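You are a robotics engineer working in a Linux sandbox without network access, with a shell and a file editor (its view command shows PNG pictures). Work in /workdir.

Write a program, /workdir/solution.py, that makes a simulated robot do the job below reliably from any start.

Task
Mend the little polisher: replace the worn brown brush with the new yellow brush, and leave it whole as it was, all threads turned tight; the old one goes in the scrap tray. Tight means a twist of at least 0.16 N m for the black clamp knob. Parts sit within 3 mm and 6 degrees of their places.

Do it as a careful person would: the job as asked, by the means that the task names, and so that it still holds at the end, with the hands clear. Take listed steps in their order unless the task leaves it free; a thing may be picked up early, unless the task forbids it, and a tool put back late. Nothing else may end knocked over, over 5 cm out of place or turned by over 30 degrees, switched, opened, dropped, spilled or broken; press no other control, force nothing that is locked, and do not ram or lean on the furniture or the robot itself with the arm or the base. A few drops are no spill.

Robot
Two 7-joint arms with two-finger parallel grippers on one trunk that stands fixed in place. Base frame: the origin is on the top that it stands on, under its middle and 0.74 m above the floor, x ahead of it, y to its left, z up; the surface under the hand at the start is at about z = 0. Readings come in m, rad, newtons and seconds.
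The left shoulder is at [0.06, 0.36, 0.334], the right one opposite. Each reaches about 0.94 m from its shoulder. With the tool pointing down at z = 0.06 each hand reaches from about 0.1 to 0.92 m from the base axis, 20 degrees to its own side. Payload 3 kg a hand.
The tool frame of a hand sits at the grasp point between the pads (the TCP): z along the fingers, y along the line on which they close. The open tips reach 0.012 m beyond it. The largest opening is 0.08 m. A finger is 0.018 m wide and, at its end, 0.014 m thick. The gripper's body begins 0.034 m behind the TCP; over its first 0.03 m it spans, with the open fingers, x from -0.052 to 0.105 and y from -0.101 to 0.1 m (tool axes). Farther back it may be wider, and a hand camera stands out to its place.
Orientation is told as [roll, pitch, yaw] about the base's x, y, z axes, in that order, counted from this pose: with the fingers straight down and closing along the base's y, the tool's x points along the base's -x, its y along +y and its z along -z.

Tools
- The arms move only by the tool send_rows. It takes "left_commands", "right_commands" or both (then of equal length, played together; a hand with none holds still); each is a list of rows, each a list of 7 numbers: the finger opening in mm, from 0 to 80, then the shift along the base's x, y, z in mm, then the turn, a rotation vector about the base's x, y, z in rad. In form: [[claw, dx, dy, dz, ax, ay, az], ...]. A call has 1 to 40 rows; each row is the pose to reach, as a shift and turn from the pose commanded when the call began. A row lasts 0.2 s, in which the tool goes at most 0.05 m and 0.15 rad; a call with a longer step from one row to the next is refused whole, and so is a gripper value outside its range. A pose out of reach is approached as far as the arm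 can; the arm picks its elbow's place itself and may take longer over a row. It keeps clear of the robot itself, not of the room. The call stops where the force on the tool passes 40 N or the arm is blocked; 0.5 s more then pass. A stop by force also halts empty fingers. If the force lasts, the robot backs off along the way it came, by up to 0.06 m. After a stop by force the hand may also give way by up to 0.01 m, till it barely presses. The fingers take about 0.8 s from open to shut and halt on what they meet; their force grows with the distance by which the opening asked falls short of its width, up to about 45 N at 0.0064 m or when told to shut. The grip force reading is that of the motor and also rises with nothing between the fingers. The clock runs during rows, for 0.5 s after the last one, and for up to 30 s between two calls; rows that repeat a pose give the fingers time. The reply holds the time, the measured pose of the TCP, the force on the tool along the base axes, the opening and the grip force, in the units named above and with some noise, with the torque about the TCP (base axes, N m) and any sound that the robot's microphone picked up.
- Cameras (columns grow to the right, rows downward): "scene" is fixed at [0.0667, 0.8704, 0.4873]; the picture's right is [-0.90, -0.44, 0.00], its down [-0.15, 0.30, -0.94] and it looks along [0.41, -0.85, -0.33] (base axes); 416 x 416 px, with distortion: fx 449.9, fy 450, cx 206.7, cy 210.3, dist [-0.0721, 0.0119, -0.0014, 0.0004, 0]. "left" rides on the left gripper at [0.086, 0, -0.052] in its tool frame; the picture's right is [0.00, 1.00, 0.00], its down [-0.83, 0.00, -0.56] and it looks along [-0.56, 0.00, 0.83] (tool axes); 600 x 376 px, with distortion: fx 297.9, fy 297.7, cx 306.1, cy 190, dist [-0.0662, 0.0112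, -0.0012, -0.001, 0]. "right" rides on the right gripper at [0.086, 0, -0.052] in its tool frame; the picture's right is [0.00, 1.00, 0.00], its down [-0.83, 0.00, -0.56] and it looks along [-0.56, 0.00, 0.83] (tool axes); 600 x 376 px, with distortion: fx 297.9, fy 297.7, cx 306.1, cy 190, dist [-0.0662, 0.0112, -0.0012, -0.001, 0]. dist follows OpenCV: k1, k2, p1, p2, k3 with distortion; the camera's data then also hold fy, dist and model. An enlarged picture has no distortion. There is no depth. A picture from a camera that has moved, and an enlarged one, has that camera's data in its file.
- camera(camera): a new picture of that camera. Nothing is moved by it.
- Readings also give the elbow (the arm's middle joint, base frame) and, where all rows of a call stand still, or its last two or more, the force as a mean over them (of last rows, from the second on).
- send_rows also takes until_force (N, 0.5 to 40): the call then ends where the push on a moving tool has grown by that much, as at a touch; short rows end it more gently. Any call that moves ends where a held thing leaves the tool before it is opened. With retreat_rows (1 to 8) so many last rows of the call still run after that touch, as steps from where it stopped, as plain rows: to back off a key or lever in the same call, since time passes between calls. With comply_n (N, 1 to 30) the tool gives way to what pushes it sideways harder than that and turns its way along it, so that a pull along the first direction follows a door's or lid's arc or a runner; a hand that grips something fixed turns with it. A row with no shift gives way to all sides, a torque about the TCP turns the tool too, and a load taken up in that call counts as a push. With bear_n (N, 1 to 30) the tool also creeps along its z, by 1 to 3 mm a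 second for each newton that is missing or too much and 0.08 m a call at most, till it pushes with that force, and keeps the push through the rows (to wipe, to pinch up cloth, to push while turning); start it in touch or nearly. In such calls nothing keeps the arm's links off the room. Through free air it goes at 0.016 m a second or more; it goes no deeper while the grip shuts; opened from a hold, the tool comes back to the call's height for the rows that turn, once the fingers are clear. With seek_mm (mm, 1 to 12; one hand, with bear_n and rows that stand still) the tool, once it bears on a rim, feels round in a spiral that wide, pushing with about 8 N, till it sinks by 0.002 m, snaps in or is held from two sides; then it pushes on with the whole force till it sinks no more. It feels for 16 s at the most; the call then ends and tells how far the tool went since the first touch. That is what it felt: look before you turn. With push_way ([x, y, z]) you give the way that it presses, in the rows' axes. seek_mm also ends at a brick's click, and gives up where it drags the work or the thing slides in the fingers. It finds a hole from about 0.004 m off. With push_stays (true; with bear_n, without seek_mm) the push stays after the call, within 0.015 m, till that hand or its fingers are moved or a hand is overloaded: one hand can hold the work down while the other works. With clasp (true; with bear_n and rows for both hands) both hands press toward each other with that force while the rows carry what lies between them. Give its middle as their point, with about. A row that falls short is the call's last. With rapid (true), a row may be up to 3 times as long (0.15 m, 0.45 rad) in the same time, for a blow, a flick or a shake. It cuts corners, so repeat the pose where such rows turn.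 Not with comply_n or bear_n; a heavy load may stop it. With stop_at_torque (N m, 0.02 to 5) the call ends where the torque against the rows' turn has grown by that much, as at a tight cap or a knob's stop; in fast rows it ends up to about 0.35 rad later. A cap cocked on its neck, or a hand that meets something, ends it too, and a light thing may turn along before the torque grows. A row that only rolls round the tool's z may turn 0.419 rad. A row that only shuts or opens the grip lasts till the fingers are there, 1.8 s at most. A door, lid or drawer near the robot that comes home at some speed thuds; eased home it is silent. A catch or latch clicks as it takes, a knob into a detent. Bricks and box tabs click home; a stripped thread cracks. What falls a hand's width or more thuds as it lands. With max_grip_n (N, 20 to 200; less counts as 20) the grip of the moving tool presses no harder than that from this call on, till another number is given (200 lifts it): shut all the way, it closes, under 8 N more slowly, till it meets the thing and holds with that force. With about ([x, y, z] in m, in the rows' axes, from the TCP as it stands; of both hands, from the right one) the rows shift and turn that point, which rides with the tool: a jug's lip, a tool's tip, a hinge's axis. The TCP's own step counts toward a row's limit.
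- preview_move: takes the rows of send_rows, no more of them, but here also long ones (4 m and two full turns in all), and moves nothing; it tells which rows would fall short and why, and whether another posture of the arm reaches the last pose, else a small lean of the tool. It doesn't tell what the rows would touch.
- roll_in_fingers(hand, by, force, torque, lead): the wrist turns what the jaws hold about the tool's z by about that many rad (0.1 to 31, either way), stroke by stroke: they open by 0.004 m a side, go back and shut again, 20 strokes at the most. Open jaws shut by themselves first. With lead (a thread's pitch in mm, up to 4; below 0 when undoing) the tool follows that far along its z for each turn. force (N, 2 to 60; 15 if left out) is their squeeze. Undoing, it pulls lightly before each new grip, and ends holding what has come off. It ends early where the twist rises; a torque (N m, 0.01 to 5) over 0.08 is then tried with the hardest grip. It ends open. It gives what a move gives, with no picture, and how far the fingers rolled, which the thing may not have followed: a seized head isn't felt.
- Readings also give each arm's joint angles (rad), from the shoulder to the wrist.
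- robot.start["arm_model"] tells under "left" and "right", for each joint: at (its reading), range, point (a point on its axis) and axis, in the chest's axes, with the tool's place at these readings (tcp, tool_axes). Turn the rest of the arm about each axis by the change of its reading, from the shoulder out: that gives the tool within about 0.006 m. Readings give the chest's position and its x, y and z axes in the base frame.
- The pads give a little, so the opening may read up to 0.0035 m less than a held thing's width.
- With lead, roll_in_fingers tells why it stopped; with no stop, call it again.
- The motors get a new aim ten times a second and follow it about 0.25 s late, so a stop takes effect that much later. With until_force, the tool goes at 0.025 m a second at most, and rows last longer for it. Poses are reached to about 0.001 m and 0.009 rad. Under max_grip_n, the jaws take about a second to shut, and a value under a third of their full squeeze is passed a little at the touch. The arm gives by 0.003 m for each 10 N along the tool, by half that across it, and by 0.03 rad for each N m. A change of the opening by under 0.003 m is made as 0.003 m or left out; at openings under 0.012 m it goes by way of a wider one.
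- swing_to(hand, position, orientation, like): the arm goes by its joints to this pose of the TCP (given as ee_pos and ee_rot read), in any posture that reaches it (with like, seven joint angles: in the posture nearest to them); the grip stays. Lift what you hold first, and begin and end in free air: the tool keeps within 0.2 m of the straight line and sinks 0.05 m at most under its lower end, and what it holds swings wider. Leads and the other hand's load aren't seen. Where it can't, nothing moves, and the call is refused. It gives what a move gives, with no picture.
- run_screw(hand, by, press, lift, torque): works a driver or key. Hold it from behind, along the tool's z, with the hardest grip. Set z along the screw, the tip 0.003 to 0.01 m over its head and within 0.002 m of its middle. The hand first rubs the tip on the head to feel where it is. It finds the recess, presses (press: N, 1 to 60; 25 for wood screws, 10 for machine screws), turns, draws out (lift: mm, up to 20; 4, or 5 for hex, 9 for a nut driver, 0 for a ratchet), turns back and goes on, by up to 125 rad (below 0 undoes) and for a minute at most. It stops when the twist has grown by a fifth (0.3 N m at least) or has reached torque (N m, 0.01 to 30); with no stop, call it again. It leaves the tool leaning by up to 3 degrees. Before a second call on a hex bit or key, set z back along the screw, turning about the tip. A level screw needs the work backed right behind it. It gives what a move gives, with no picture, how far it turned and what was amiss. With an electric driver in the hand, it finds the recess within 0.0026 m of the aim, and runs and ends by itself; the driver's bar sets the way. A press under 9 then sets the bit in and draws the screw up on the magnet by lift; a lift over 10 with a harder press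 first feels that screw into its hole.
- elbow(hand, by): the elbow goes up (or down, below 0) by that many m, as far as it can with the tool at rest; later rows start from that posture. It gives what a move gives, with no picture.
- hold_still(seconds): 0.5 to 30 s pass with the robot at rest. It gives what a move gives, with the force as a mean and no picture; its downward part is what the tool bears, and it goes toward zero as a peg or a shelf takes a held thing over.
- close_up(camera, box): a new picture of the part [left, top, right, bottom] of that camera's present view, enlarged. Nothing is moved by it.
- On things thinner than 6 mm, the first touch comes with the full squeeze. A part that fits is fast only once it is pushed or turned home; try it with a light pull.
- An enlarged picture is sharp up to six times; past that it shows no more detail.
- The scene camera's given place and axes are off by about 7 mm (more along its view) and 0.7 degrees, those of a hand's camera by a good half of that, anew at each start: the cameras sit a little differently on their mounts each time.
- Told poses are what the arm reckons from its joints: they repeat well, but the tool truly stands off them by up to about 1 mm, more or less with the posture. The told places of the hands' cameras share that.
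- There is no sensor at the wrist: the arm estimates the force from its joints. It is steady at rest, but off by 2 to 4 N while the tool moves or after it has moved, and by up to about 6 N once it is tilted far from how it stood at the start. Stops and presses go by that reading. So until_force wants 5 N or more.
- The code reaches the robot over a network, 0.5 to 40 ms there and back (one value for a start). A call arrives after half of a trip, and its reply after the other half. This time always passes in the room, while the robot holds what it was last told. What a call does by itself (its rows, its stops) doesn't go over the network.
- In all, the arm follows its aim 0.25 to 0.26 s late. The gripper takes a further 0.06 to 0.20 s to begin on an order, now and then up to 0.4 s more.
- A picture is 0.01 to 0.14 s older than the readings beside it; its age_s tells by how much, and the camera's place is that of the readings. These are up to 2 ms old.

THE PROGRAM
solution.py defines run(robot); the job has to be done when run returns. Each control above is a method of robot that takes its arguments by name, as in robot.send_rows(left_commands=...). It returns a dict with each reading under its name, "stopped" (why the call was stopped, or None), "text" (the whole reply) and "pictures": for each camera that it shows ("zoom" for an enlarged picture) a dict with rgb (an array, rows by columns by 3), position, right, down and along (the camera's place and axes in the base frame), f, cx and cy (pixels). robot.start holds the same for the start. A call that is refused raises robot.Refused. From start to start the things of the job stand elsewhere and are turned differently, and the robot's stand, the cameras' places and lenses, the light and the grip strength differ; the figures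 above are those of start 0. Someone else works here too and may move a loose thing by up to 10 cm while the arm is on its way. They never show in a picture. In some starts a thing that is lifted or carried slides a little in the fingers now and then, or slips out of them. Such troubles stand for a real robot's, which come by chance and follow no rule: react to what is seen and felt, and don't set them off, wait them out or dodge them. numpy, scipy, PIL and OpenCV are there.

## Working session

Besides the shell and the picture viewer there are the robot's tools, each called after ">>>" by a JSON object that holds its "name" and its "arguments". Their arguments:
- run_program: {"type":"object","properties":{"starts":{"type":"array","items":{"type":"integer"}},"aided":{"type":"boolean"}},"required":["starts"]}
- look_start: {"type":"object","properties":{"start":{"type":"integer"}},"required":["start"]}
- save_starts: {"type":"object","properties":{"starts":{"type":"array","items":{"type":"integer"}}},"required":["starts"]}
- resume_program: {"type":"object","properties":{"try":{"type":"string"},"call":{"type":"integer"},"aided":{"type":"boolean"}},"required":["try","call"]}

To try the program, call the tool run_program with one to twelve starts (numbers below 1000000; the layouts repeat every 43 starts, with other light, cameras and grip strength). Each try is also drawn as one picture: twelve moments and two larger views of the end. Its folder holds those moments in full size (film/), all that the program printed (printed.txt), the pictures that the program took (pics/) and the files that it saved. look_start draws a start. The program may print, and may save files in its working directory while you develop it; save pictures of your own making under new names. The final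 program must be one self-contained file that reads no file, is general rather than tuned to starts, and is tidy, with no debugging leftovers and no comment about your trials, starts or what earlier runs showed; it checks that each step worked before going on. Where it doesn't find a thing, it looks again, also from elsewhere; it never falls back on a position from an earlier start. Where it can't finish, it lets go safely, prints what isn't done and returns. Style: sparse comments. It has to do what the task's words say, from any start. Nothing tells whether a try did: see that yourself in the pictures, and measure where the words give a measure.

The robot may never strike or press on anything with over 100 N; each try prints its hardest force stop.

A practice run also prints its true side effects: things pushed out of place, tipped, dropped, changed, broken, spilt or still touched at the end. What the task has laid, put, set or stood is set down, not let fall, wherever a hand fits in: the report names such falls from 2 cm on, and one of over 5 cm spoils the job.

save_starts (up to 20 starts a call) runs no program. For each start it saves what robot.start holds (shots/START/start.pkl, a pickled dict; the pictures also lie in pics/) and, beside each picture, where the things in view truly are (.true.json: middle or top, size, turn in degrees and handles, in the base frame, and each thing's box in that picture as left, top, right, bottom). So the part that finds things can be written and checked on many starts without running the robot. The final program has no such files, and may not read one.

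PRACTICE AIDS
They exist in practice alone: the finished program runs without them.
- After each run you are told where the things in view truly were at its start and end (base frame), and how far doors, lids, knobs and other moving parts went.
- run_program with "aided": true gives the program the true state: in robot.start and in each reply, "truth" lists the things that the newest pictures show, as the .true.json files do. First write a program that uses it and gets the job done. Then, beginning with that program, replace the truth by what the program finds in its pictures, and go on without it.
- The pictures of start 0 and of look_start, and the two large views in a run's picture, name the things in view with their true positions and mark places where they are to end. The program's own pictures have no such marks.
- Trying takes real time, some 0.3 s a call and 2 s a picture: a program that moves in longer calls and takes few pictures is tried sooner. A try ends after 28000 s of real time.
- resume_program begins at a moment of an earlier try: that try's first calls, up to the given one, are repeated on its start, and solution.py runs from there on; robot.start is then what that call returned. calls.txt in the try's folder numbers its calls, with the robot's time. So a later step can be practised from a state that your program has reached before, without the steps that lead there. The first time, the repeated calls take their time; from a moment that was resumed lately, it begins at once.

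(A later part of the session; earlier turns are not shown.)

>>> {"name": "run_program", "arguments": {"starts": [0,3,6,25,33,38,42,37,4,10], "aided": true}}

```text
start 0: the program ran to its end; ended at 35 s after 32 calls; force stops 0; side effects: none; picture: runs/012_start0/film.png
truly, at the start (base frame, m): little polisher middle [0.256, -0.017, 0.085], turned -57.0 degrees; black shine brush middle [0.256, -0.017, 0.102], turned -57.0 degrees; cream buffing wheel middle [0.256, -0.017, 0.131], turned -57.0 degrees; steel flange middle [0.256, -0.017, 0.152], turned -57.0 degrees; black clamp knob middle [0.256, -0.017, 0.169], turned -57.0 degrees; worn brown brush middle [0.256, -0.017, 0.061], turned -57.0 degrees; scrap tray top [0.26, 0.235, 0.004], turned -90.0 degrees; polisher leaflet middle [0.554, 0.036, 0.133], turned -91.0 degrees; waterproofing spray can middle [0.71, 0.53, 0.095], turned -90.0 degrees
truly, at the end (base frame, m): little polisher middle [0.256, -0.017, 0.085], turned -57.0 degrees; new yellow brush middle [0.07, -0.185, 0.015], turned 70.0 degrees; black shine brush middle [0.256, -0.017, 0.102], turned -57.0 degrees; cream buffing wheel middle [0.256, -0.017, 0.131], turned -57.0 degrees; steel flange middle [0.256, -0.017, 0.152], turned -57.0 degrees; black clamp knob middle [0.256, -0.017, 0.169], turned -57.0 degrees; worn brown brush middle [0.256, -0.017, 0.061], turned -57.0 degrees; scrap tray top [0.26, 0.235, 0.004], turned -90.0 degrees
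0.42 1.48 0.42] [0.62776086]
cal t=11.8 p [0.2559, -0.017, 0.2099] r [0.002, 0.782, -0.288] F [0.9, 0.3, 0.8] M [0.12, 0.01, 0.25] w 0.08 gf 0.0 stop None q [0.895, 0.192, 0.007, 2.171, 0.417, 1.471, 0.419]
swing [ 0.98 -0.03  0.    2.36  0.25  1.11  0.54] [0.68088089]
cal t=13.0 p [0.2756, -0.0227, 0.23] r [0.0, 0.351, -0.291] F [0.0, 0.7, 0.9] M [-0.06, 0.1, 0.04] w 0.08 gf 0.1 stop None q [0.942, -0.031, 0.035, 2.354, 0.248, 1.107, 0.543]
swing [0.76 0.08 0.   2.3  0.81 1.2  0.78] [0.67992133]
cal t=14.6 p [0.3157, -0.0408, 0.2299] r [0.002, 0.786, 0.513] F [-0.6, -1.4, -0.1] M [-0.06, 0.03, 0.24] w 0.08 gf 0.1 stop None q [0.812, 0.084, -0.056, 2.3, 0.815, 1.197, 0.784]
swing [-0.8  -0.4   0.    2.26  0.    2.07  0.  ] [0.66253555]
swing [ 0.35 -0.13  0.    1.88  0.21  1.95  0.37] [0.51333914]
survey t=21.7 p [0.4198, -0.1798, 0.45] r [-0.004, 0.597, 0.0] F [-0.2, -0.8, -2.3] M [0.09, 0.26, -0.06] w 0.08 gf 0.0 stop None q [0.298, -0.126, 0.049, 1.883, 0.208, 1.948, 0.365]
right 0.39508786364554405 [-1.34800445 -1.14800445 -0.94800445 -0.74800445 -0.54800445 -0.34800445
 -0.14800445  0.05199555  0.25199555  0.45199555  0.65199555  0.85199555
  1.05199555  1.25199555  1.45199555  1.65199555  1.85199555] 0.25199554892368425
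swing [0.77 0.09 0.   1.95 0.37 1.8  0.47] [0.53895334]
cal t=23.8 p [0.3142, -0.0022, 0.34] r [0.0, 0.783, 0.255] F [-1.2, 0.8, -0.9] M [-0.07, -0.13, -0.03] w 0.08 gf 0.1 stop None q [0.742, 0.091, 0.03, 1.948, 0.365, 1.801, 0.473]
swing [0.7  0.01 0.   2.39 0.8  1.19 0.76] [0.64587925]
cal t=26.1 p [0.3162, 0.0052, 0.2305] r [0.0, 0.785, -0.545] F [1.5, -1.7, -0.4] M [0.2, 0.12, -0.03] w 0.08 gf 0.0 stop None q [0.696, 0.012, 0.002, 2.388, 0.803, 1.196, 0.757]
swing [0.85 0.12 0.   2.27 0.41 1.45 0.4 ] [0.66914479]
cal t=27.4 p [0.2559, -0.0172, 0.21] r [-0.005, 0.785, 0.249] F [0.8, 1.4, -1.3] M [-0.1, 0.06, 0.11] w 0.08 gf 0.0 stop None q [0.761, 0.119, 0.093, 2.272, 0.403, 1.45, 0.41]
swing [ 0.93 -0.12  0.    2.45  0.25  1.09  0.54] [0.58430829]
cal t=28.6 p [0.2758, -0.0117, 0.2298] r [0.002, 0.349, 0.251] F [0.7, 0.0, -1.2] M [-0.07, -0.02, -0.05] w 0.08 gf 0.1 stop None q [0.796, -0.115, 0.134, 2.452, 0.262, 1.094, 0.522]
swing [ 0.97  0.29  0.    1.95 -0.06  1.68 -0.07] [0.54128556]
cal t=30.2 p [0.3192, -0.0066, 0.23] r [-0.002, 0.785, 1.051] F [-1.2, 3.5, -0.3] M [-0.23, 0.0, 0.03] w 0.08 gf 0.1 stop None q [0.981, 0.291, -0.016, 1.953, -0.058, 1.681, -0.068]
swing [-0.8  -0.4   0.    2.26 -0.    2.07  0.  ] [0.66257312]

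start 3: the program ran to its end; ended at 32 s after 29 calls; force stops 0; side effects: none; picture: runs/012_start3/film.png
truly, at the start (base frame, m): little polisher middle [0.142, -0.166, 0.085], turned -115.0 degrees; new yellow brush middle [0.356, -0.241, 0.015], turned 16.0 degrees; black shine brush middle [0.142, -0.166, 0.102], turned -115.0 degrees; cream buffing wheel middle [0.142, -0.166, 0.131], turned -115.0 degrees; steel flange middle [0.142, -0.166, 0.152], turned -115.0 degrees; black clamp knob middle [0.142, -0.166, 0.169], turned -115.0 degrees; scrap tray top [0.26, 0.035, 0.004], turned -90.0 degrees; polisher leaflet middle [0.585, -0.09, 0.133], turned -104.0 degrees
truly, at the end (base frame, m): little polisher middle [0.142, -0.166, 0.085], turned -115.0 degrees; new yellow brush middle [0.356, -0.241, 0.015], turned 16.0 degrees; black shine brush middle [0.142, -0.166, 0.102], turned -115.0 degrees; cream buffing wheel middle [0.142, -0.166, 0.131], turned -115.0 degrees; steel flange middle [0.142, -0.166, 0.152], turned -115.0 degrees; black clamp knob middle [0.142, -0.166, 0.169], turned -115.0 degrees; worn brown brush middle [0.142, -0.166, 0.061], turned -115.0 degrees; scrap tray top [0.26, 0.035, 0.004], turned -90.0 degrees
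.42 0.   1.5  0.5  1.83 0.7 ] [0.36010148]
refused it found no way there; nothing moved
swing [1.29 0.69 0.   1.32 0.06 1.92 0.07] [0.28629282]
refused it found no way there; nothing moved
swing [1.22 0.42 0.   1.84 0.54 1.5  0.59] [0.49720839]
cal t=10.1 p [0.1415, -0.1659, 0.2103] r [-0.002, 0.785, -0.419] F [0.9, 0.7, -1.1] M [-0.19, -0.14, -0.12] w 0.08 gf 0.0 stop None q [1.189, 0.417, 0.04, 1.845, 0.525, 1.491, 0.599]
swing [1.3  0.23 0.   2.02 0.3  1.14 0.73] [0.56934077]
refused it found no way there; nothing moved
swing [1.13 0.27 0.   2.07 0.92 1.1  0.95] [0.58634261]
cal t=11.4 p [0.1981, -0.1967, 0.23] r [0.003, 0.785, 0.384] F [-1.0, -0.1, -0.9] M [-0.18, -0.27, 0.05] w 0.08 gf 0.0 stop None q [1.127, 0.265, 0.0, 2.065, 0.915, 1.1, 0.951]
swing [-0.8  -0.4   0.    2.26  0.    2.07 -0.  ] [0.6627223]
swing [ 0.35 -0.13  0.    1.88  0.21  1.95  0.37] [0.51363721]
survey t=19.3 p [0.4194, -0.1797, 0.4499] r [-0.002, 0.604, -0.002] F [-0.8, 0.1, -0.3] M [0.02, 0.07, -0.02] w 0.08 gf 0.0 stop None q [0.297, -0.124, 0.049, 1.881, 0.211, 1.951, 0.365]
right 0.21067135543305357 [0.17151406 0.37151406 0.57151406 0.77151406 0.97151406 1.17151406
 1.37151406 1.57151406 1.77151406] 0.9715140553439163
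swing [ 1.07 -0.33  0.    2.4   0.07  1.85  0.09] [0.63726745]
cal t=21.3 p [0.1756, -0.1169, 0.3399] r [-0.005, 0.782, 0.97] F [0.4, 0.7, 0.1] M [0.07, 0.31, -0.05] w 0.08 gf 0.0 stop None q [1.072, -0.332, -0.002, 2.402, 0.068, 1.852, 0.091]
swing [ 0.83 -0.29  0.    2.69  0.46  1.42  0.43] [0.34738275]
cal t=22.6 p [0.1728, -0.1096, 0.2299] r [0.004, 0.789, 0.173] F [-2.9, 0.4, 1.0] M [0.12, -0.12, 0.18] w 0.08 gf 0.2 stop None q [0.817, -0.286, 0.016, 2.688, 0.461, 1.428, 0.428]
swing [ 1.09 -0.31  0.    2.75  0.09  1.48  0.08] [0.28477205]
cal t=23.9 p [0.1426, -0.1666, 0.2102] r [0.0, 0.782, 0.972] F [-1.4, 2.6, -0.4] M [-0.1, 0.2, 0.28] w 0.08 gf 0.0 stop None q [1.056, -0.311, 0.035, 2.754, 0.091, 1.478, 0.068]
swing [ 1.12 -0.67  0.    2.93  0.05  1.24  0.12] [0.11069923]
cal t=25.2 p [0.1536, -0.15, 0.2299] r [0.004, 0.349, 0.97] F [-0.6, 0.7, -0.4] M [-0.04, 0.1, -0.02] w 0.08 gf 0.0 stop None q [1.086, -0.675, 0.03, 2.929, 0.072, 1.236, 0.099]
swing [ 1.33 -0.22  0.    2.61 -0.31  1.49 -0.3 ] [0.42336432]
cal t=26.8 p [0.1834, -0.1164, 0.2303] r [0.005, 0.786, 1.779] F [-2.1, -0.2, 0.8] M [0.09, -0.2, 0.06] w 0.08 gf 0.1 stop None q [1.276, -0.222, 0.051, 2.611, -0.302, 1.487, -0.312]
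swing [-0.8  -0.4   0.    2.26 -0.    2.07 -0.  ] [0.66283821]

start 6: the program ran to its end; ended at 35 s after 32 calls; force stops 0; side effects: none; picture: runs/012_start6/film.png
truly, at the start (base frame, m): little polisher middle [0.224, -0.098, 0.085], turned -89.0 degrees; new yellow brush middle [0.196, -0.321, 0.015], turned 80.0 degrees; black shine brush middle [0.224, -0.098, 0.102], turned -89.0 degrees; cream buffing wheel middle [0.224, -0.098, 0.131], turned -89.0 degrees; steel flange middle [0.224, -0.098, 0.152], turned -89.0 degrees; black clamp knob middle [0.224, -0.098, 0.169], turned -89.0 degrees; worn brown brush middle [0.224, -0.098, 0.061], turned -89.0 degrees; scrap tray top [0.26, 0.135, 0.004], turned -90.0 degrees; polisher leaflet middle [0.519, -0.207, 0.133], turned -100.0 degrees
truly, at the end (base frame, m): little polisher middle [0.224, -0.098, 0.085], turned -89.0 degrees; new yellow brush middle [0.196, -0.321, 0.015], turned 80.0 degrees; black shine brush middle [0.224, -0.098, 0.102], turned -89.0 degrees; cream buffing wheel middle [0.224, -0.098, 0.131], turned -89.0 degrees; steel flange middle [0.224, -0.098, 0.152], turned -89.0 degrees; black clamp knob middle [0.224, -0.098, 0.169], turned -89.0 degrees; worn brown brush middle [0.224, -0.098, 0.061], turned -89.0 degrees; scrap tray top [0.26, 0.135, 0.004], turned -90.0 degrees
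.   1.94 0.43 1.54 0.46] [0.5348865]
cal t=13.6 p [0.2243, -0.0985, 0.2102] r [0.004, 0.787, -0.424] F [-0.5, -1.4, 0.8] M [0.04, 0.08, -0.09] w 0.0801 gf 0.0 stop None q [1.08, 0.354, -0.03, 1.932, 0.435, 1.546, 0.454]
swing [1.12 0.13 0.   2.14 0.24 1.15 0.57] [0.61691449]
cal t=14.9 p [0.2428, -0.1062, 0.2302] r [0.0, 0.347, -0.426] F [-0.8, 0.9, -0.9] M [-0.14, 0.1, -0.14] w 0.0801 gf 0.0 stop None q [1.155, 0.133, -0.033, 2.143, 0.248, 1.148, 0.564]
swing [0.93 0.23 0.   2.1  0.81 1.21 0.84] [0.59911005]
cal t=16.4 p [0.2794, -0.1295, 0.2295] r [-0.002, 0.785, 0.372] F [-0.8, -0.6, -1.4] M [0.01, 0.35, 0.18] w 0.0801 gf 0.0 stop None q [0.916, 0.232, 0.01, 2.1, 0.813, 1.21, 0.84]
swing [-0.8  -0.4   0.    2.26  0.    2.07  0.  ] [0.66250148]
swing [ 0.35 -0.12  0.    1.88  0.21  1.95  0.37] [0.51329077]
survey t=23.6 p [0.4199, -0.1793, 0.4498] r [0.0, 0.599, 0.002] F [-0.6, -0.9, 0.2] M [-0.08, 0.06, -0.08] w 0.0801 gf 0.1 stop None q [0.302, -0.126, 0.045, 1.885, 0.211, 1.946, 0.363]
right 0.30918022252401595 [-0.58831725 -0.38831725 -0.18831725  0.01168275  0.21168275  0.41168275
  0.61168275  0.81168275  1.01168275  1.21168275  1.41168275  1.61168275
  1.81168275] 0.6116827492915147
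swing [ 0.84 -0.06  0.    2.12  0.17  1.85  0.21] [0.6062632]
cal t=25.3 p [0.2725, -0.0632, 0.34] r [0.002, 0.782, 0.614] F [-0.9, 1.2, -0.1] M [-0.11, 0.15, 0.11] w 0.0801 gf 0.1 stop None q [0.792, -0.061, 0.051, 2.119, 0.173, 1.848, 0.211]
swing [ 0.68 -0.07  0.    2.47  0.59  1.36  0.56] [0.5706325]
cal t=26.6 p [0.2727, -0.057, 0.2303] r [-0.002, 0.787, -0.19] F [-0.7, 0.2, 1.5] M [-0.15, 0.15, -0.03] w 0.0801 gf 0.0 stop None q [0.693, -0.07, -0.012, 2.466, 0.585, 1.361, 0.56]
swing [ 0.89 -0.04  0.    2.46  0.19  1.48  0.18] [0.57243531]
cal t=27.9 p [0.2237, -0.0976, 0.2103] r [0.005, 0.784, 0.618] F [0.0, 2.4, -0.6] M [-0.21, 0.26, 0.07] w 0.0801 gf 0.1 stop None q [0.785, -0.04, 0.103, 2.464, 0.199, 1.485, 0.173]
swing [ 0.93 -0.32  0.    2.66  0.12  1.14  0.25] [0.37714049]
cal t=29.1 p [0.24, -0.087, 0.2299] r [-0.004, 0.351, 0.607] F [-1.9, 0.6, -0.8] M [0.02, -0.04, 0.19] w 0.0801 gf 0.1 stop None q [0.883, -0.326, 0.051, 2.66, 0.133, 1.147, 0.244]
swing [ 1.06  0.07  0.    2.27 -0.24  1.56 -0.25] [0.66873974]
cal t=30.5 p [0.2799, -0.0661, 0.2301] r [0.002, 0.784, 1.417] F [-2.5, 1.0, -1.6] M [-0.13, -0.04, 0.49] w 0.0801 gf 0.1 stop None q [0.939, 0.065, 0.126, 2.272, -0.25, 1.557, -0.246]
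swing [-0.8  -0.4   0.    2.26 -0.    2.07  0.  ] [0.66268937]

start 25: the program ran to its end; ended at 36 s after 32 calls; force stops 0; side effects: none; picture: runs/012_start25/film.png
truly, at the start (base frame, m): little polisher middle [0.352, -0.203, 0.085], turned -49.0 degrees; new yellow brush middle [0.228, -0.479, 0.015], turned -109.0 degrees; black shine brush middle [0.352, -0.204, 0.102], turned -49.0 degrees; cream buffing wheel middle [0.352, -0.204, 0.131], turned -49.0 degrees; steel flange middle [0.352, -0.204, 0.152], turned -49.0 degrees; black clamp knob middle [0.352, -0.203, 0.169], turned -49.0 degrees; worn brown brush middle [0.352, -0.204, 0.061], turned -49.0 degrees; scrap tray top [0.26, 0.035, 0.004], turned -90.0 degrees; polisher leaflet middle [0.619, -0.225, 0.133], turned -79.0 degrees
truly, at the end (base frame, m): little polisher middle [0.352, -0.203, 0.085], turned -49.0 degrees; new yellow brush middle [0.228, -0.479, 0.015], turned -109.0 degrees; black shine brush middle [0.352, -0.204, 0.102], turned -49.0 degrees; cream buffing wheel middle [0.352, -0.204, 0.131], turned -49.0 degrees; steel flange middle [0.352, -0.204, 0.152], turned -49.0 degrees; black clamp knob middle [0.352, -0.203, 0.169], turned -49.0 degrees; worn brown brush middle [0.352, -0.204, 0.061], turned -49.0 degrees; scrap tray top [0.26, 0.035, 0.004], turned -90.0 degrees
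89189]
cal t=14.2 p [0.3519, -0.2034, 0.2098] r [0.002, 0.785, 0.313] F [-1.3, -0.9, 0.1] M [-0.12, -0.04, -0.27] w 0.0799 gf 0.2 stop None q [0.873, 0.565, 0.03, 1.641, 0.728, 1.347, 0.888]
swing [0.98 0.43 0.   1.74 0.38 1.1  1.09] [0.45655166]
cal t=15.5 p [0.371, -0.1968, 0.2299] r [0.002, 0.349, 0.313] F [-0.3, -0.7, -0.7] M [-0.18, -0.15, -0.33] w 0.0799 gf 0.1 stop None q [0.963, 0.429, 0.017, 1.742, 0.368, 1.101, 1.101]
swing [0.88 0.36 0.   1.96 1.11 0.81 1.18] [0.54490772]
cal t=17.3 p [0.4149, -0.1896, 0.2305] r [0.007, 0.786, 1.115] F [-0.8, -2.6, 0.0] M [0.0, -0.31, -0.34] w 0.0799 gf 0.0 stop None q [0.84, 0.358, 0.04, 1.962, 1.093, 0.803, 1.196]
swing [-0.8  -0.4   0.    2.26 -0.    2.07 -0.  ] [0.66255378]
swing [ 0.35 -0.13  0.    1.88  0.21  1.95  0.37] [0.51348116]
survey t=24.7 p [0.4202, -0.1796, 0.45] r [0.0, 0.6, 0.003] F [-3.2, -1.1, 1.0] M [0.14, -0.56, -0.16] w 0.0799 gf 0.1 stop None q [0.314, -0.124, 0.033, 1.881, 0.209, 1.95, 0.363]
right 0.3313958659971485 [-1.30679438 -1.10679438 -0.90679438 -0.70679438 -0.50679438 -0.30679438
 -0.10679438  0.09320562  0.29320562  0.49320562  0.69320562  0.89320562
  1.09320562  1.29320562  1.49320562  1.69320562  1.89320562] 0.29320562411058765
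swing [0.41 0.03 0.   2.01 0.09 1.89 0.11] [0.56207578]
cal t=25.8 p [0.4094, -0.1853, 0.3394] r [0.003, 0.784, 0.295] F [-1.4, 0.7, 2.0] M [-0.1, -0.39, 0.01] w 0.0799 gf 0.1 stop None q [0.344, 0.031, 0.068, 2.007, 0.091, 1.881, 0.113]
swing [0.24 0.04 0.   2.33 0.51 1.43 0.5 ] [0.69016644]
cal t=27.2 p [0.4113, -0.1784, 0.2301] r [-0.003, 0.785, -0.506] F [-1.8, 0.6, 2.2] M [-0.17, -0.38, -0.11] w 0.0799 gf 0.0 stop None q [0.255, 0.04, -0.016, 2.323, 0.503, 1.433, 0.503]
swing [0.43 0.04 0.   2.37 0.1  1.52 0.09] [0.66944241]
cal t=28.6 p [0.3517, -0.2027, 0.2098] r [0.007, 0.784, 0.302] F [-2.0, 1.3, 0.5] M [0.2, -0.25, 0.1] w 0.0799 gf 0.0 stop None q [0.347, 0.035, 0.087, 2.368, 0.098, 1.517, 0.091]
swing [ 0.46 -0.24  0.    2.58  0.06  1.15  0.13] [0.45852894]
cal t=29.9 p [0.3709, -0.1971, 0.23] r [-0.003, 0.352, 0.29] F [-2.3, -1.3, -0.5] M [0.11, -0.34, -0.12] w 0.0799 gf 0.0 stop None q [0.457, -0.241, 0.0, 2.576, 0.059, 1.155, 0.133]
swing [ 0.62  0.11  0.    2.22 -0.33  1.54 -0.34] [0.64814132]
cal t=31.3 p [0.4151, -0.1902, 0.2298] r [0.005, 0.786, 1.096] F [-5.0, 0.9, 0.2] M [0.02, -0.48, 0.24] w 0.0799 gf 0.0 stop None q [0.531, 0.112, 0.086, 2.217, -0.335, 1.545, -0.337]
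swing [-0.8  -0.4   0.    2.26  0.    2.07  0.  ] [0.66262071]

start 33: the program ran to its end; ended at 32 s after 31 calls; force stops 0; side effects: none; picture: runs/012_start33/film.png
truly, at the start (base frame, m): little polisher middle [0.316, 0.192, 0.085], turned -75.0 degrees; new yellow brush middle [0.183, -0.064, 0.015], turned -73.0 degrees; black shine brush middle [0.316, 0.192, 0.102], turned -75.0 degrees; cream buffing wheel middle [0.316, 0.192, 0.131], turned -75.0 degrees; steel flange middle [0.316, 0.192, 0.152], turned -75.0 degrees; black clamp knob middle [0.316, 0.192, 0.169], turned -75.0 degrees; worn brown brush middle [0.316, 0.192, 0.061], turned -75.0 degrees; scrap tray top [0.26, 0.435, 0.004], turned -90.0 degrees; polisher leaflet middle [0.632, 0.129, 0.133], turned -86.0 degrees; scrap tray middle [0.26, 0.435, 0.011], turned -90.0 degrees
truly, at the end (base frame, m): little polisher middle [0.316, 0.192, 0.085], turned -75.0 degrees; new yellow brush middle [0.183, -0.064, 0.015], turned -73.0 degrees; black shine brush middle [0.316, 0.192, 0.102], turned -75.0 degrees; cream buffing wheel middle [0.316, 0.192, 0.131], turned -75.0 degrees; steel flange middle [0.316, 0.192, 0.152], turned -75.0 degrees; black clamp knob middle [0.316, 0.192, 0.169], turned -75.0 degrees; worn brown brush middle [0.316, 0.192, 0.061], turned -75.0 degrees; scrap tray top [0.26, 0.435, 0.004], turned -90.0 degrees; scrap tray middle [0.26, 0.435, 0.011], turned -90.0 degrees
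003, 0.787, -1.183] F [-1.2, -1.5, -1.7] M [0.15, -0.38, -0.19] w 0.08 gf 0.1 stop None q [0.482, 0.045, 0.229, 2.304, -0.333, 1.529, -0.325]
swing [ 0.52 -0.03  0.    2.45  0.1   1.5   0.09] [0.58453602]
cal t=11.3 p [0.3158, 0.1923, 0.2099] r [0.0, 0.782, -0.379] F [2.4, -0.5, -2.8] M [0.04, 0.12, 0.0] w 0.08 gf 0.0 stop None q [0.38, -0.033, 0.136, 2.454, 0.101, 1.499, 0.087]
swing [ 0.54 -0.32  0.    2.66  0.06  1.16  0.13] [0.38156745]
cal t=12.6 p [0.3346, 0.1849, 0.2305] r [0.004, 0.349, -0.379] F [-1.7, -0.8, -2.2] M [0.1, -0.26, -0.01] w 0.08 gf 0.0 stop None q [0.531, -0.323, 0.01, 2.655, 0.059, 1.157, 0.127]
swing [ 0.31 -0.03  0.    2.41  0.5   1.42  0.49] [0.63045749]
cal t=13.9 p [0.373, 0.162, 0.23] r [0.007, 0.785, 0.424] F [-0.5, -1.0, -4.3] M [-0.19, 0.22, -0.02] w 0.08 gf 0.0 stop None q [0.424, -0.024, -0.108, 2.403, 0.494, 1.422, 0.494]
swing [-0.8  -0.4   0.    2.26 -0.    2.07  0.  ] [0.66262674]
swing [ 0.35 -0.12  0.    1.88  0.21  1.95  0.37] [0.51336371]
survey t=20.6 p [0.42, -0.1796, 0.45] r [0.003, 0.6, 0.002] F [-1.1, -1.4, -0.9] M [0.06, 0.03, -0.19] w 0.08 gf 0.1 stop None q [0.326, -0.126, 0.019, 1.883, 0.213, 1.946, 0.367]
right 0.6086128901033891 [-1.26316068 -1.06316068 -0.86316068 -0.66316068 -0.46316068 -0.26316068
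 -0.06316068  0.13683932  0.33683932  0.53683932  0.73683932  0.93683932
  1.33683932  1.53683932  1.73683932] 0.1368393213414718
swing [0.88 0.74 0.   1.   0.55 1.98 0.81] [0.16102256]
cal t=22.8 p [0.3751, 0.2, 0.3397] r [-0.007, 0.787, 0.136] F [-3.1, 2.3, -0.1] M [-0.17, -0.18, 0.17] w 0.08 gf 0.0 stop None q [0.883, 0.744, -0.014, 0.991, 0.55, 1.99, 0.808]
swing [0.88 0.46 0.   1.78 0.89 1.14 1.05] [0.47138667]
cal t=24.8 p [0.3781, 0.2068, 0.2305] r [0.005, 0.785, -0.663] F [-1.4, 0.9, -0.4] M [0.01, 0.01, 0.0] w 0.08 gf 0.1 stop None q [0.866, 0.456, 0.014, 1.785, 0.892, 1.126, 1.045]
swing [0.96 0.64 0.   1.48 0.54 1.61 0.67] [0.35309401]
cal t=26.2 p [0.316, 0.1915, 0.2101] r [0.002, 0.789, 0.138] F [-0.7, 2.5, -0.9] M [-0.16, 0.03, 0.22] w 0.08 gf 0.1 stop None q [0.951, 0.644, 0.007, 1.484, 0.543, 1.609, 0.67]
swing [1.03 0.44 0.   1.7  0.29 1.24 0.77] [0.44022003]
cal t=27.4 p [0.3363, 0.1952, 0.2296] r [0.002, 0.349, 0.136] F [-0.7, 0.8, -1.8] M [-0.14, 0.1, -0.13] w 0.08 gf 0.0 stop None q [1.019, 0.442, 0.016, 1.702, 0.283, 1.232, 0.773]
swing [1.02 1.16 0.   0.49 0.08 2.27 0.11] [-1.]
refused it found no way there; nothing moved
swing [-0.8  -0.4   0.    2.26 -0.    2.07 -0.  ] [0.66264862]

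start 38: the program ran to its end; ended at 35 s after 32 calls; force stops 0; side effects: none; picture: runs/012_start38/film.png
truly, at the start (base frame, m): little polisher middle [0.371, -0.1, 0.085], turned -118.0 degrees; new yellow brush middle [0.153, -0.125, 0.015], turned -65.0 degrees; black shine brush middle [0.371, -0.1, 0.102], turned -118.0 degrees; cream buffing wheel middle [0.371, -0.1, 0.131], turned -118.0 degrees; steel flange middle [0.371, -0.1, 0.152], turned -118.0 degrees; black clamp knob middle [0.371, -0.1, 0.169], turned -118.0 degrees; worn brown brush middle [0.371, -0.1, 0.061], turned -118.0 degrees; scrap tray top [0.26, 0.135, 0.004], turned -90.0 degrees; shoelace box middle [0.7, -0.58, 0.05], turned -97.0 degrees; waterproofing spray can middle [0.71, 0.43, 0.095], turned -90.0 degrees
truly, at the end (base frame, m): little polisher middle [0.371, -0.1, 0.085], turned -118.0 degrees; new yellow brush middle [0.153, -0.125, 0.015], turned -65.0 degrees; black shine brush middle [0.371, -0.1, 0.102], turned -118.0 degrees; cream buffing wheel middle [0.371, -0.1, 0.131], turned -118.0 degrees; steel flange middle [0.371, -0.1, 0.152], turned -118.0 degrees; black clamp knob middle [0.371, -0.1, 0.169], turned -118.0 degrees; worn brown brush middle [0.371, -0.1, 0.061], turned -118.0 degrees; scrap tray top [0.26, 0.135, 0.004], turned -90.0 degrees
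[0.4137977]
cal t=13.9 p [0.3714, -0.1, 0.21] r [0.002, 0.787, -0.18] F [0.6, -0.1, -0.9] M [0.07, 0.02, -0.24] w 0.08 gf 0.1 stop None q [0.799, 0.546, 0.019, 1.63, 0.426, 1.635, 0.517]
swing [0.88 0.32 0.   1.87 0.24 1.23 0.59] [0.50940275]
cal t=15.2 p [0.3905, -0.1039, 0.2298] r [0.002, 0.356, -0.176] F [0.7, 2.3, -3.1] M [-0.28, 0.05, -0.08] w 0.08 gf 0.0 stop None q [0.899, 0.326, -0.017, 1.868, 0.246, 1.234, 0.59]
swing [0.7  0.41 0.   1.84 0.81 1.25 0.92] [0.4974766]
cal t=16.7 p [0.4323, -0.1175, 0.2299] r [0.004, 0.786, 0.63] F [-0.7, 2.8, 0.6] M [-0.24, -0.15, -0.11] w 0.08 gf 0.1 stop None q [0.724, 0.407, -0.023, 1.845, 0.817, 1.257, 0.918]
swing [-0.8  -0.4   0.    2.26 -0.    2.07 -0.  ] [0.66252425]
swing [ 0.35 -0.12  0.    1.88  0.21  1.95  0.37] [0.51307094]
survey t=23.9 p [0.4196, -0.1795, 0.4499] r [-0.005, 0.599, -0.002] F [1.5, 0.7, -0.8] M [-0.03, -0.08, 0.07] w 0.08 gf 0.0 stop None q [0.29, -0.124, 0.058, 1.883, 0.209, 1.95, 0.365]
right 0.4053778731011351 [-1.70402993 -1.50402993 -1.30402993 -1.10402993 -0.90402993 -0.70402993
 -0.50402993 -0.30402993 -0.10402993  0.09597007  0.29597007  0.49597007
  0.69597007  0.89597007  1.09597007  1.29597007  1.49597007  1.69597007
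  1.89597007] 0.09597007494831522
swing [0.48 0.18 0.   1.82 0.28 1.88 0.37] [0.48787533]
cal t=25.3 p [0.4308, -0.0941, 0.3398] r [0.002, 0.785, 0.1] F [2.5, 1.4, 0.2] M [-0.05, -0.16, 0.15] w 0.08 gf 0.1 stop None q [0.459, 0.182, 0.026, 1.82, 0.281, 1.873, 0.37]
swing [0.38 0.11 0.   2.26 0.71 1.3  0.7 ] [0.66216615]
cal t=26.9 p [0.4334, -0.0878, 0.2298] r [0.0, 0.785, -0.708] F [3.1, 0.7, 1.3] M [-0.16, 0.05, 0.3] w 0.08 gf 0.1 stop None q [0.41, 0.106, -0.03, 2.258, 0.712, 1.295, 0.7]
swing [0.54 0.18 0.   2.18 0.31 1.52 0.31] [0.6307251]
cal t=28.1 p [0.3711, -0.1002, 0.2096] r [-0.002, 0.784, 0.096] F [2.8, 2.8, -0.7] M [-0.3, 0.0, 0.23] w 0.08 gf 0.0 stop None q [0.483, 0.183, 0.063, 2.178, 0.302, 1.515, 0.319]
swing [ 0.6  -0.06  0.    2.38  0.18  1.13  0.4 ] [0.65338587]
cal t=29.4 p [0.3908, -0.0981, 0.23] r [-0.002, 0.349, 0.099] F [1.3, 0.5, -1.0] M [-0.05, 0.07, -0.08] w 0.08 gf 0.1 stop None q [0.518, -0.061, 0.087, 2.384, 0.188, 1.134, 0.398]
swing [ 0.68  0.33  0.    1.9  -0.15  1.69 -0.17] [0.51871185]
cal t=31.0 p [0.435, -0.1002, 0.2304] r [-0.002, 0.783, 0.897] F [-0.7, 2.8, -1.5] M [-0.17, -0.2, 0.01] w 0.08 gf 0.1 stop None q [0.654, 0.326, 0.028, 1.901, -0.162, 1.686, -0.168]
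swing [-0.8  -0.4   0.    2.26 -0.    2.07 -0.  ] [0.66252992]

start 42: the program ran to its end; ended at 36 s after 32 calls; force stops 0; side effects: none; picture: runs/012_start42/film.png
truly, at the start (base frame, m): little polisher middle [0.224, -0.081, 0.085], turned -109.0 degrees; new yellow brush middle [0.061, -0.2, 0.015], turned -167.0 degrees; black shine brush middle [0.224, -0.081, 0.102], turned -109.0 degrees; cream buffing wheel middle [0.224, -0.081, 0.131], turned -109.0 degrees; steel flange middle [0.224, -0.081, 0.152], turned -109.0 degrees; black clamp knob middle [0.224, -0.081, 0.169], turned -109.0 degrees; worn brown brush middle [0.224, -0.081, 0.061], turned -109.0 degrees; scrap tray top [0.26, 0.135, 0.004], turned -90.0 degrees; waterproofing spray can middle [0.71, 0.43, 0.095], turned -90.0 degrees; polisher leaflet middle [0.634, -0.11, 0.133], turned -92.0 degrees; leather grease tin middle [0.69, 0.32, 0.018], turned -60.0 degrees
truly, at the end (base frame, m): little polisher middle [0.224, -0.081, 0.085], turned -109.0 degrees; new yellow brush middle [0.061, -0.2, 0.015], turned -167.0 degrees; black shine brush middle [0.224, -0.081, 0.102], turned -109.0 degrees; cream buffing wheel middle [0.224, -0.081, 0.131], turned -109.0 degrees; steel flange middle [0.224, -0.081, 0.152], turned -109.0 degrees; black clamp knob middle [0.224, -0.081, 0.169], turned -109.0 degrees; worn brown brush middle [0.224, -0.081, 0.061], turned -109.0 degrees; scrap tray top [0.26, 0.135, 0.004], turned -90.0 degrees
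  2.   0.43 1.52 0.45] [0.55996862]
cal t=13.3 p [0.2245, -0.0809, 0.2097] r [0.003, 0.782, -0.414] F [2.6, -1.4, 1.2] M [0.22, 0.16, -0.17] w 0.0799 gf 0.1 stop None q [1.058, 0.309, -0.023, 2.0, 0.428, 1.52, 0.442]
swing [1.11 0.09 0.   2.2  0.24 1.14 0.56] [0.63976626]
cal t=14.6 p [0.2425, -0.0893, 0.2304] r [-0.004, 0.349, -0.417] F [0.0, 1.5, -0.1] M [0.0, -0.08, 0.02] w 0.0799 gf 0.0 stop None q [1.126, 0.091, -0.017, 2.199, 0.248, 1.134, 0.555]
swing [0.91 0.19 0.   2.15 0.81 1.21 0.83] [0.62068494]
cal t=16.1 p [0.2801, -0.1127, 0.2302] r [0.0, 0.784, 0.384] F [-1.3, 0.7, -1.7] M [0.14, 0.08, -0.03] w 0.0799 gf 0.1 stop None q [0.88, 0.195, 0.028, 2.15, 0.808, 1.204, 0.829]
swing [-0.8  -0.4   0.    2.26 -0.    2.07  0.  ] [0.66284491]
swing [ 0.35 -0.12  0.    1.88  0.21  1.95  0.37] [0.51333469]
survey t=23.5 p [0.4203, -0.18, 0.4494] r [0.0, 0.599, -0.003] F [3.7, -1.1, 1.7] M [0.23, 0.16, -0.08] w 0.0799 gf 0.2 stop None q [0.311, -0.126, 0.035, 1.885, 0.211, 1.946, 0.367]
right 0.3236816491554626 [-0.76088075 -0.56088075 -0.36088075 -0.16088075  0.03911925  0.23911925
  0.43911925  0.63911925  0.83911925  1.03911925  1.23911925  1.43911925
  1.63911925  1.83911925] 0.4391192520172611
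swing [ 0.8  -0.05  0.    2.12  0.26  1.82  0.32] [0.60716164]
cal t=25.1 p [0.278, -0.0548, 0.3393] r [-0.002, 0.784, 0.436] F [3.1, -0.3, -1.2] M [0.06, 0.15, -0.18] w 0.0799 gf 0.0 stop None q [0.717, -0.056, 0.079, 2.119, 0.262, 1.822, 0.325]
swing [ 0.67 -0.1   0.    2.51  0.68  1.29  0.64] [0.53157151]
cal t=26.6 p [0.2788, -0.0486, 0.2296] r [-0.003, 0.787, -0.366] F [3.3, 2.4, 1.8] M [-0.14, 0.27, 0.18] w 0.0799 gf 0.1 stop None q [0.634, -0.096, 0.031, 2.506, 0.686, 1.288, 0.639]
swing [ 0.86 -0.03  0.    2.45  0.3   1.46  0.27] [0.58226272]
cal t=27.9 p [0.2239, -0.0807, 0.2102] r [0.0, 0.786, 0.44] F [2.9, 0.0, 0.9] M [0.21, 0.07, -0.11] w 0.0799 gf 0.0 stop None q [0.724, -0.026, 0.138, 2.454, 0.298, 1.461, 0.272]
swing [ 0.93 -0.3   0.    2.64  0.18  1.12  0.38] [0.3972211]
cal t=29.1 p [0.242, -0.0728, 0.23] r [0.002, 0.354, 0.44] F [2.2, -0.5, -1.1] M [0.08, 0.32, -0.19] w 0.0799 gf 0.0 stop None q [0.895, -0.298, 0.031, 2.639, 0.19, 1.124, 0.374]
swing [ 1.02  0.11  0.    2.21 -0.16  1.59 -0.16] [0.64506287]
cal t=30.6 p [0.2841, -0.0595, 0.2298] r [0.0, 0.787, 1.241] F [2.1, -0.7, 2.0] M [0.4, 0.03, -0.28] w 0.0799 gf 0.1 stop None q [0.937, 0.11, 0.082, 2.213, -0.164, 1.595, -0.155]
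swing [-0.8  -0.4   0.    2.26  0.    2.07 -0.  ] [0.66280121]

start 37: the program ran to its end; ended at 36 s after 32 calls; force stops 0; side effects: none; picture: runs/012_start37/film.png
truly, at the start (base frame, m): little polisher middle [0.213, -0.215, 0.085], turned -146.0 degrees; black shine brush middle [0.213, -0.215, 0.102], turned -146.0 degrees; cream buffing wheel middle [0.213, -0.215, 0.131], turned -146.0 degrees; steel flange middle [0.213, -0.215, 0.152], turned -146.0 degrees; black clamp knob middle [0.213, -0.215, 0.169], turned -146.0 degrees; worn brown brush middle [0.213, -0.215, 0.061], turned -146.0 degrees; scrap tray top [0.16, 0.035, 0.004], turned -90.0 degrees; polisher leaflet middle [0.486, -0.246, 0.133], turned -89.0 degrees; shoelace box middle [0.6, -0.68, 0.05], turned -97.0 degrees
truly, at the end (base frame, m): little polisher middle [0.213, -0.215, 0.085], turned -146.0 degrees; new yellow brush middle [0.104, -0.509, 0.015], turned 71.0 degrees; black shine brush middle [0.213, -0.215, 0.102], turned -146.0 degrees; cream buffing wheel middle [0.213, -0.215, 0.131], turned -146.0 degrees; steel flange middle [0.213, -0.215, 0.152], turned -146.0 degrees; black clamp knob middle [0.213, -0.215, 0.169], turned -146.0 degrees; worn brown brush middle [0.213, -0.215, 0.061], turned -146.0 degrees; scrap tray top [0.16, 0.035, 0.004], turned -90.0 degrees
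3 0.6  0.   1.56 0.54 1.58 0.66] [0.38203517]
cal t=13.8 p [0.2128, -0.2152, 0.2104] r [0.003, 0.786, -0.309] F [0.7, -3.2, -2.8] M [0.15, 0.23, -0.32] w 0.0799 gf 0.1 stop None q [1.148, 0.602, -0.023, 1.55, 0.552, 1.592, 0.653]
swing [1.21 0.4  0.   1.76 0.29 1.22 0.76] [0.46544778]
cal t=15.1 p [0.2321, -0.2209, 0.2297] r [0.002, 0.349, -0.309] F [1.4, 1.0, -1.7] M [-0.11, 0.16, -0.17] w 0.0799 gf 0.0 stop None q [1.201, 0.401, 0.005, 1.765, 0.284, 1.215, 0.764]
swing [1.05 0.42 0.   1.83 0.9  1.13 1.03] [0.49358294]
cal t=16.7 p [0.2719, -0.2405, 0.2305] r [-0.003, 0.785, 0.487] F [-1.5, -0.7, -4.4] M [-0.26, 0.15, -0.14] w 0.0799 gf 0.1 stop None q [1.063, 0.424, -0.017, 1.833, 0.904, 1.131, 1.023]
swing [-0.8  -0.4   0.    2.26 -0.    2.07  0.  ] [0.66263263]
swing [ 0.35 -0.12  0.    1.88  0.21  1.95  0.37] [0.51350414]
survey t=24.2 p [0.4197, -0.1797, 0.4499] r [0.0, 0.599, -0.002] F [0.0, -0.9, 1.4] M [0.37, -0.31, 0.08] w 0.0799 gf 0.0 stop None q [0.267, -0.126, 0.077, 1.885, 0.215, 1.948, 0.361]
right 0.2107899902746807 [-0.24077036 -0.04077036  0.15922964  0.35922964  0.55922964  0.75922964
  0.95922964  1.15922964  1.35922964  1.55922964  1.75922964] 0.7592296417171088
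swing [ 0.76 -0.32  0.    2.39  0.    1.86  0.  ] [0.64494656]
cal t=25.8 p [0.2566, -0.1735, 0.3395] r [0.004, 0.787, 0.764] F [0.7, -1.7, 0.0] M [0.21, 0.06, -0.12] w 0.0799 gf 0.1 stop None q [0.74, -0.319, 0.017, 2.391, 0.002, 1.857, -0.009]
swing [ 0.51 -0.25  0.    2.64  0.38  1.46  0.37] [0.39190271]
cal t=27.1 p [0.2551, -0.1666, 0.2302] r [0.005, 0.791, -0.039] F [-0.9, -0.4, 0.9] M [0.22, -0.39, 0.26] w 0.0799 gf 0.0 stop None q [0.499, -0.246, 0.01, 2.642, 0.386, 1.463, 0.36]
swing [ 0.76 -0.3   0.    2.75  0.    1.48  0.  ] [0.29112106]
cal t=28.4 p [0.2127, -0.2156, 0.21] r [0.001, 0.789, 0.763] F [-1.5, -1.2, -0.1] M [0.16, -0.4, 0.12] w 0.0799 gf 0.0 stop None q [0.747, -0.298, 0.012, 2.745, 0.0, 1.484, -0.005]
swing [ 0.76 -0.67  0.    2.92  0.    1.24  0.  ] [0.11497592]
cal t=29.7 p [0.2272, -0.2012, 0.2298] r [-0.003, 0.349, 0.756] F [-2.0, 0.1, 0.1] M [0.1, -0.23, 0.04] w 0.0799 gf 0.0 stop None q [0.744, -0.668, 0.017, 2.923, 0.009, 1.236, -0.003]
swing [ 1.01 -0.25  0.    2.65 -0.38  1.46 -0.37] [0.39178973]
cal t=31.1 p [0.2637, -0.1752, 0.2297] r [0.004, 0.787, 1.558] F [-0.6, 0.4, -0.4] M [-0.38, -0.26, -0.06] w 0.0799 gf 0.0 stop None q [0.972, -0.244, 0.033, 2.642, -0.375, 1.457, -0.374]
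swing [-0.8  -0.4   0.    2.26  0.    2.07  0.  ] [0.66279164]

start 4: the program ran to its end; ended at 36 s after 32 calls; force stops 0; side effects: none; picture: runs/012_start4/film.png
truly, at the start (base frame, m): little polisher middle [0.216, 0.141, 0.085], turned -95.0 degrees; new yellow brush middle [0.116, -0.09, 0.015], turned 73.0 degrees; black shine brush middle [0.216, 0.141, 0.102], turned -95.0 degrees; cream buffing wheel middle [0.216, 0.141, 0.131], turned -95.0 degrees; steel flange middle [0.216, 0.141, 0.152], turned -95.0 degrees; black clamp knob middle [0.216, 0.141, 0.169], turned -95.0 degrees; worn brown brush middle [0.216, 0.141, 0.061], turned -95.0 degrees; scrap tray top [0.26, 0.335, 0.004], turned -90.0 degrees; polisher leaflet middle [0.572, 0.036, 0.133], turned -105.0 degrees
truly, at the end (base frame, m): little polisher middle [0.216, 0.141, 0.085], turned -95.0 degrees; new yellow brush middle [0.116, -0.09, 0.015], turned 73.0 degrees; black shine brush middle [0.216, 0.141, 0.102], turned -95.0 degrees; cream buffing wheel middle [0.216, 0.141, 0.131], turned -95.0 degrees; steel flange middle [0.216, 0.141, 0.152], turned -95.0 degrees; black clamp knob middle [0.216, 0.141, 0.169], turned -95.0 degrees; worn brown brush middle [0.216, 0.141, 0.061], turned -95.0 degrees; scrap tray top [0.26, 0.335, 0.004], turned -90.0 degrees
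19  1.47  0.17] [0.44357376]
cal t=11.7 p [0.2162, 0.1413, 0.2102] r [-0.003, 0.784, -0.555] F [-0.4, -0.6, 2.6] M [0.0, -0.2, 0.03] w 0.0801 gf 0.0 stop None q [0.742, -0.152, 0.073, 2.594, 0.194, 1.47, 0.157]
swing [ 0.86 -0.46  0.    2.78  0.11  1.16  0.25] [0.25917589]
cal t=12.9 p [0.2326, 0.1303, 0.2298] r [0.0, 0.351, -0.551] F [1.3, 1.8, 1.0] M [-0.27, 0.22, 0.01] w 0.0801 gf 0.1 stop None q [0.853, -0.459, 0.01, 2.777, 0.12, 1.162, 0.244]
swing [ 0.59 -0.18  0.    2.58  0.57  1.36  0.53] [0.45219558]
cal t=14.3 p [0.2669, 0.1023, 0.2297] r [0.002, 0.785, 0.253] F [-0.2, 3.4, 1.2] M [-0.46, 0.06, 0.19] w 0.0801 gf 0.1 stop None q [0.583, -0.178, 0.007, 2.587, 0.571, 1.36, 0.536]
swing [-0.8  -0.4   0.    2.26 -0.    2.07 -0.  ] [0.66255572]
swing [ 0.35 -0.12  0.    1.88  0.21  1.95  0.37] [0.51332568]
survey t=21.2 p [0.4201, -0.1797, 0.45] r [-0.001, 0.6, -0.002] F [-0.3, -0.6, 0.1] M [0.05, -0.18, -0.09] w 0.0801 gf 0.1 stop None q [0.332, -0.124, 0.016, 1.883, 0.209, 1.948, 0.368]
right 0.52488689257782 [-1.13077017 -0.93077017 -0.73077017 -0.53077017 -0.33077017 -0.13077017
  0.06922983  0.26922983  0.46922983  0.66922983  0.86922983  1.06922983
  1.26922983  1.46922983  1.66922983  1.86922983] 0.26922983423445457
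swing [0.99 0.4  0.   1.54 0.5  1.82 0.69] [0.37445678]
cal t=23.8 p [0.2743, 0.1564, 0.3396] r [-0.002, 0.787, 0.265] F [-0.4, -0.5, 0.0] M [0.02, -0.14, -0.01] w 0.0801 gf 0.0 stop None q [0.965, 0.396, 0.023, 1.539, 0.496, 1.819, 0.693]
swing [0.98 0.25 0.   2.09 0.92 1.09 0.94] [0.59647608]
cal t=26.3 p [0.2762, 0.1637, 0.23] r [-0.001, 0.784, -0.53] F [0.5, -0.9, 0.1] M [0.03, -0.09, 0.02] w 0.0801 gf 0.0 stop None q [0.974, 0.248, 0.003, 2.089, 0.913, 1.096, 0.944]
swing [1.07 0.4  0.   1.87 0.54 1.49 0.59] [0.50930504]
cal t=27.5 p [0.2157, 0.141, 0.2099] r [-0.004, 0.786, 0.265] F [-1.3, -0.8, 0.4] M [0.05, -0.22, -0.07] w 0.0801 gf 0.0 stop None q [1.073, 0.4, 0.002, 1.873, 0.536, 1.489, 0.588]
swing [1.16 0.21 0.   2.05 0.3  1.13 0.73] [0.5804953]
cal t=28.8 p [0.2359, 0.1463, 0.2298] r [0.003, 0.348, 0.265] F [-1.1, -1.2, -0.2] M [0.12, -0.19, -0.09] w 0.0801 gf 0.0 stop None q [1.173, 0.204, -0.019, 2.054, 0.304, 1.126, 0.723]
swing [1.14 0.66 0.   1.36 0.06 1.9  0.07] [0.30524922]
cal t=30.6 p [0.2789, 0.1522, 0.2301] r [0.003, 0.784, 1.07] F [1.6, -0.3, -2.0] M [-0.14, 0.13, -0.21] w 0.0801 gf 0.0 stop None q [1.141, 0.66, 0.002, 1.365, 0.058, 1.897, 0.072]
swing [-0.8  -0.4   0.    2.26 -0.    2.07 -0.  ] [0.66262486]

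start 10: the program ran to its end; ended at 34 s after 32 calls; force stops 0; side effects: none; picture: runs/012_start10/film.png
truly, at the start (base frame, m): little polisher middle [0.322, -0.202, 0.085], turned -91.0 degrees; new yellow brush middle [0.181, -0.456, 0.015], turned -84.0 degrees; black shine brush middle [0.322, -0.202, 0.102], turned -91.0 degrees; cream buffing wheel middle [0.322, -0.202, 0.131], turned -91.0 degrees; steel flange middle [0.322, -0.202, 0.152], turned -91.0 degrees; black clamp knob middle [0.322, -0.202, 0.169], turned -91.0 degrees; worn brown brush middle [0.322, -0.202, 0.061], turned -91.0 degrees; scrap tray top [0.26, 0.035, 0.004], turned -90.0 degrees; polisher leaflet middle [0.63, -0.064, 0.133], turned -88.0 degrees
truly, at the end (base frame, m): little polisher middle [0.322, -0.202, 0.085], turned -91.0 degrees; new yellow brush middle [0.181, -0.456, 0.015], turned -84.0 degrees; black shine brush middle [0.322, -0.202, 0.102], turned -91.0 degrees; cream buffing wheel middle [0.322, -0.202, 0.131], turned -91.0 degrees; steel flange middle [0.322, -0.202, 0.152], turned -91.0 degrees; black clamp knob middle [0.322, -0.202, 0.169], turned -91.0 degrees; worn brown brush middle [0.322, -0.202, 0.061], turned -91.0 degrees; scrap tray top [0.26, 0.035, 0.004], turned -90.0 degrees
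4182344]
cal t=13.1 p [0.322, -0.2023, 0.2106] r [-0.004, 0.787, 0.263] F [2.1, -0.1, -1.9] M [0.16, 0.13, -0.12] w 0.0799 gf 0.0 stop None q [0.913, 0.524, 0.028, 1.707, 0.735, 1.332, 0.864]
swing [1.02 0.39 0.   1.8  0.38 1.08 1.08] [0.48182947]
cal t=14.3 p [0.3415, -0.1967, 0.2299] r [0.005, 0.353, 0.272] F [0.7, 2.2, -2.6] M [-0.12, 0.16, -0.05] w 0.0799 gf 0.0 stop None q [1.005, 0.389, 0.012, 1.801, 0.377, 1.087, 1.089]
swing [0.91 0.32 0.   2.01 1.12 0.81 1.16] [0.56508591]
cal t=16.1 p [0.3854, -0.1913, 0.2299] r [0.003, 0.784, 1.07] F [-1.0, 1.5, -1.0] M [-0.3, -0.07, 0.14] w 0.0799 gf 0.1 stop None q [0.902, 0.323, 0.01, 2.012, 1.112, 0.805, 1.169]
swing [-0.8  -0.4   0.    2.26 -0.    2.07  0.  ] [0.66291206]
swing [ 0.35 -0.12  0.    1.88  0.21  1.95  0.37] [0.51363953]
survey t=23.4 p [0.4204, -0.1792, 0.4499] r [-0.004, 0.602, 0.002] F [-1.1, -1.6, 0.8] M [0.26, -0.32, -0.01] w 0.0799 gf 0.0 stop None q [0.307, -0.12, 0.04, 1.878, 0.209, 1.951, 0.365]
right 0.3059542449452205 [-1.05733835 -0.85733835 -0.65733835 -0.45733835 -0.25733835 -0.05733835
  0.14266165  0.34266165  0.54266165  0.74266165  0.94266165  1.14266165
  1.34266165  1.54266165  1.74266165] 0.3426616489796799
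swing [ 0.46 -0.04  0.    2.1   0.09  1.87  0.11] [0.59865533]
cal t=24.6 p [0.3779, -0.1818, 0.3399] r [0.0, 0.789, 0.345] F [-0.1, 0.1, -0.3] M [0.23, -0.19, 0.02] w 0.0799 gf 0.0 stop None q [0.361, -0.042, 0.096, 2.096, 0.087, 1.873, 0.103]
swing [ 0.27 -0.03  0.    2.41  0.5   1.42  0.49] [0.63015639]
cal t=26.0 p [0.3794, -0.175, 0.2301] r [0.0, 0.787, -0.455] F [-0.5, -0.2, 0.9] M [0.03, -0.35, 0.08] w 0.0799 gf 0.0 stop None q [0.264, -0.028, 0.01, 2.407, 0.497, 1.424, 0.483]
swing [ 0.48 -0.03  0.    2.45  0.1   1.5   0.09] [0.5840268]
cal t=27.3 p [0.3222, -0.2017, 0.2097] r [0.0, 0.784, 0.345] F [-0.1, -0.2, -0.4] M [0.19, -0.18, -0.08] w 0.0799 gf 0.0 stop None q [0.363, -0.031, 0.119, 2.452, 0.098, 1.501, 0.087]
swing [ 0.5  -0.32  0.    2.66  0.06  1.15  0.13] [0.38096157]
cal t=28.5 p [0.3412, -0.1955, 0.2303] r [0.002, 0.354, 0.344] F [-1.1, -1.0, -1.0] M [0.23, -0.24, 0.17] w 0.0799 gf 0.1 stop None q [0.51, -0.319, -0.009, 2.653, 0.058, 1.159, 0.126]
swing [ 0.67  0.04  0.    2.31 -0.33  1.52 -0.33] [0.68348782]
cal t=29.9 p [0.3843, -0.1864, 0.2303] r [0.002, 0.787, 1.147] F [-0.4, -2.1, -2.4] M [0.2, 0.0, 0.03] w 0.0799 gf 0.0 stop None q [0.586, 0.042, 0.084, 2.307, -0.332, 1.525, -0.33]
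swing [-0.8  -0.4   0.    2.26  0.    2.07  0.  ] [0.66294324]
```

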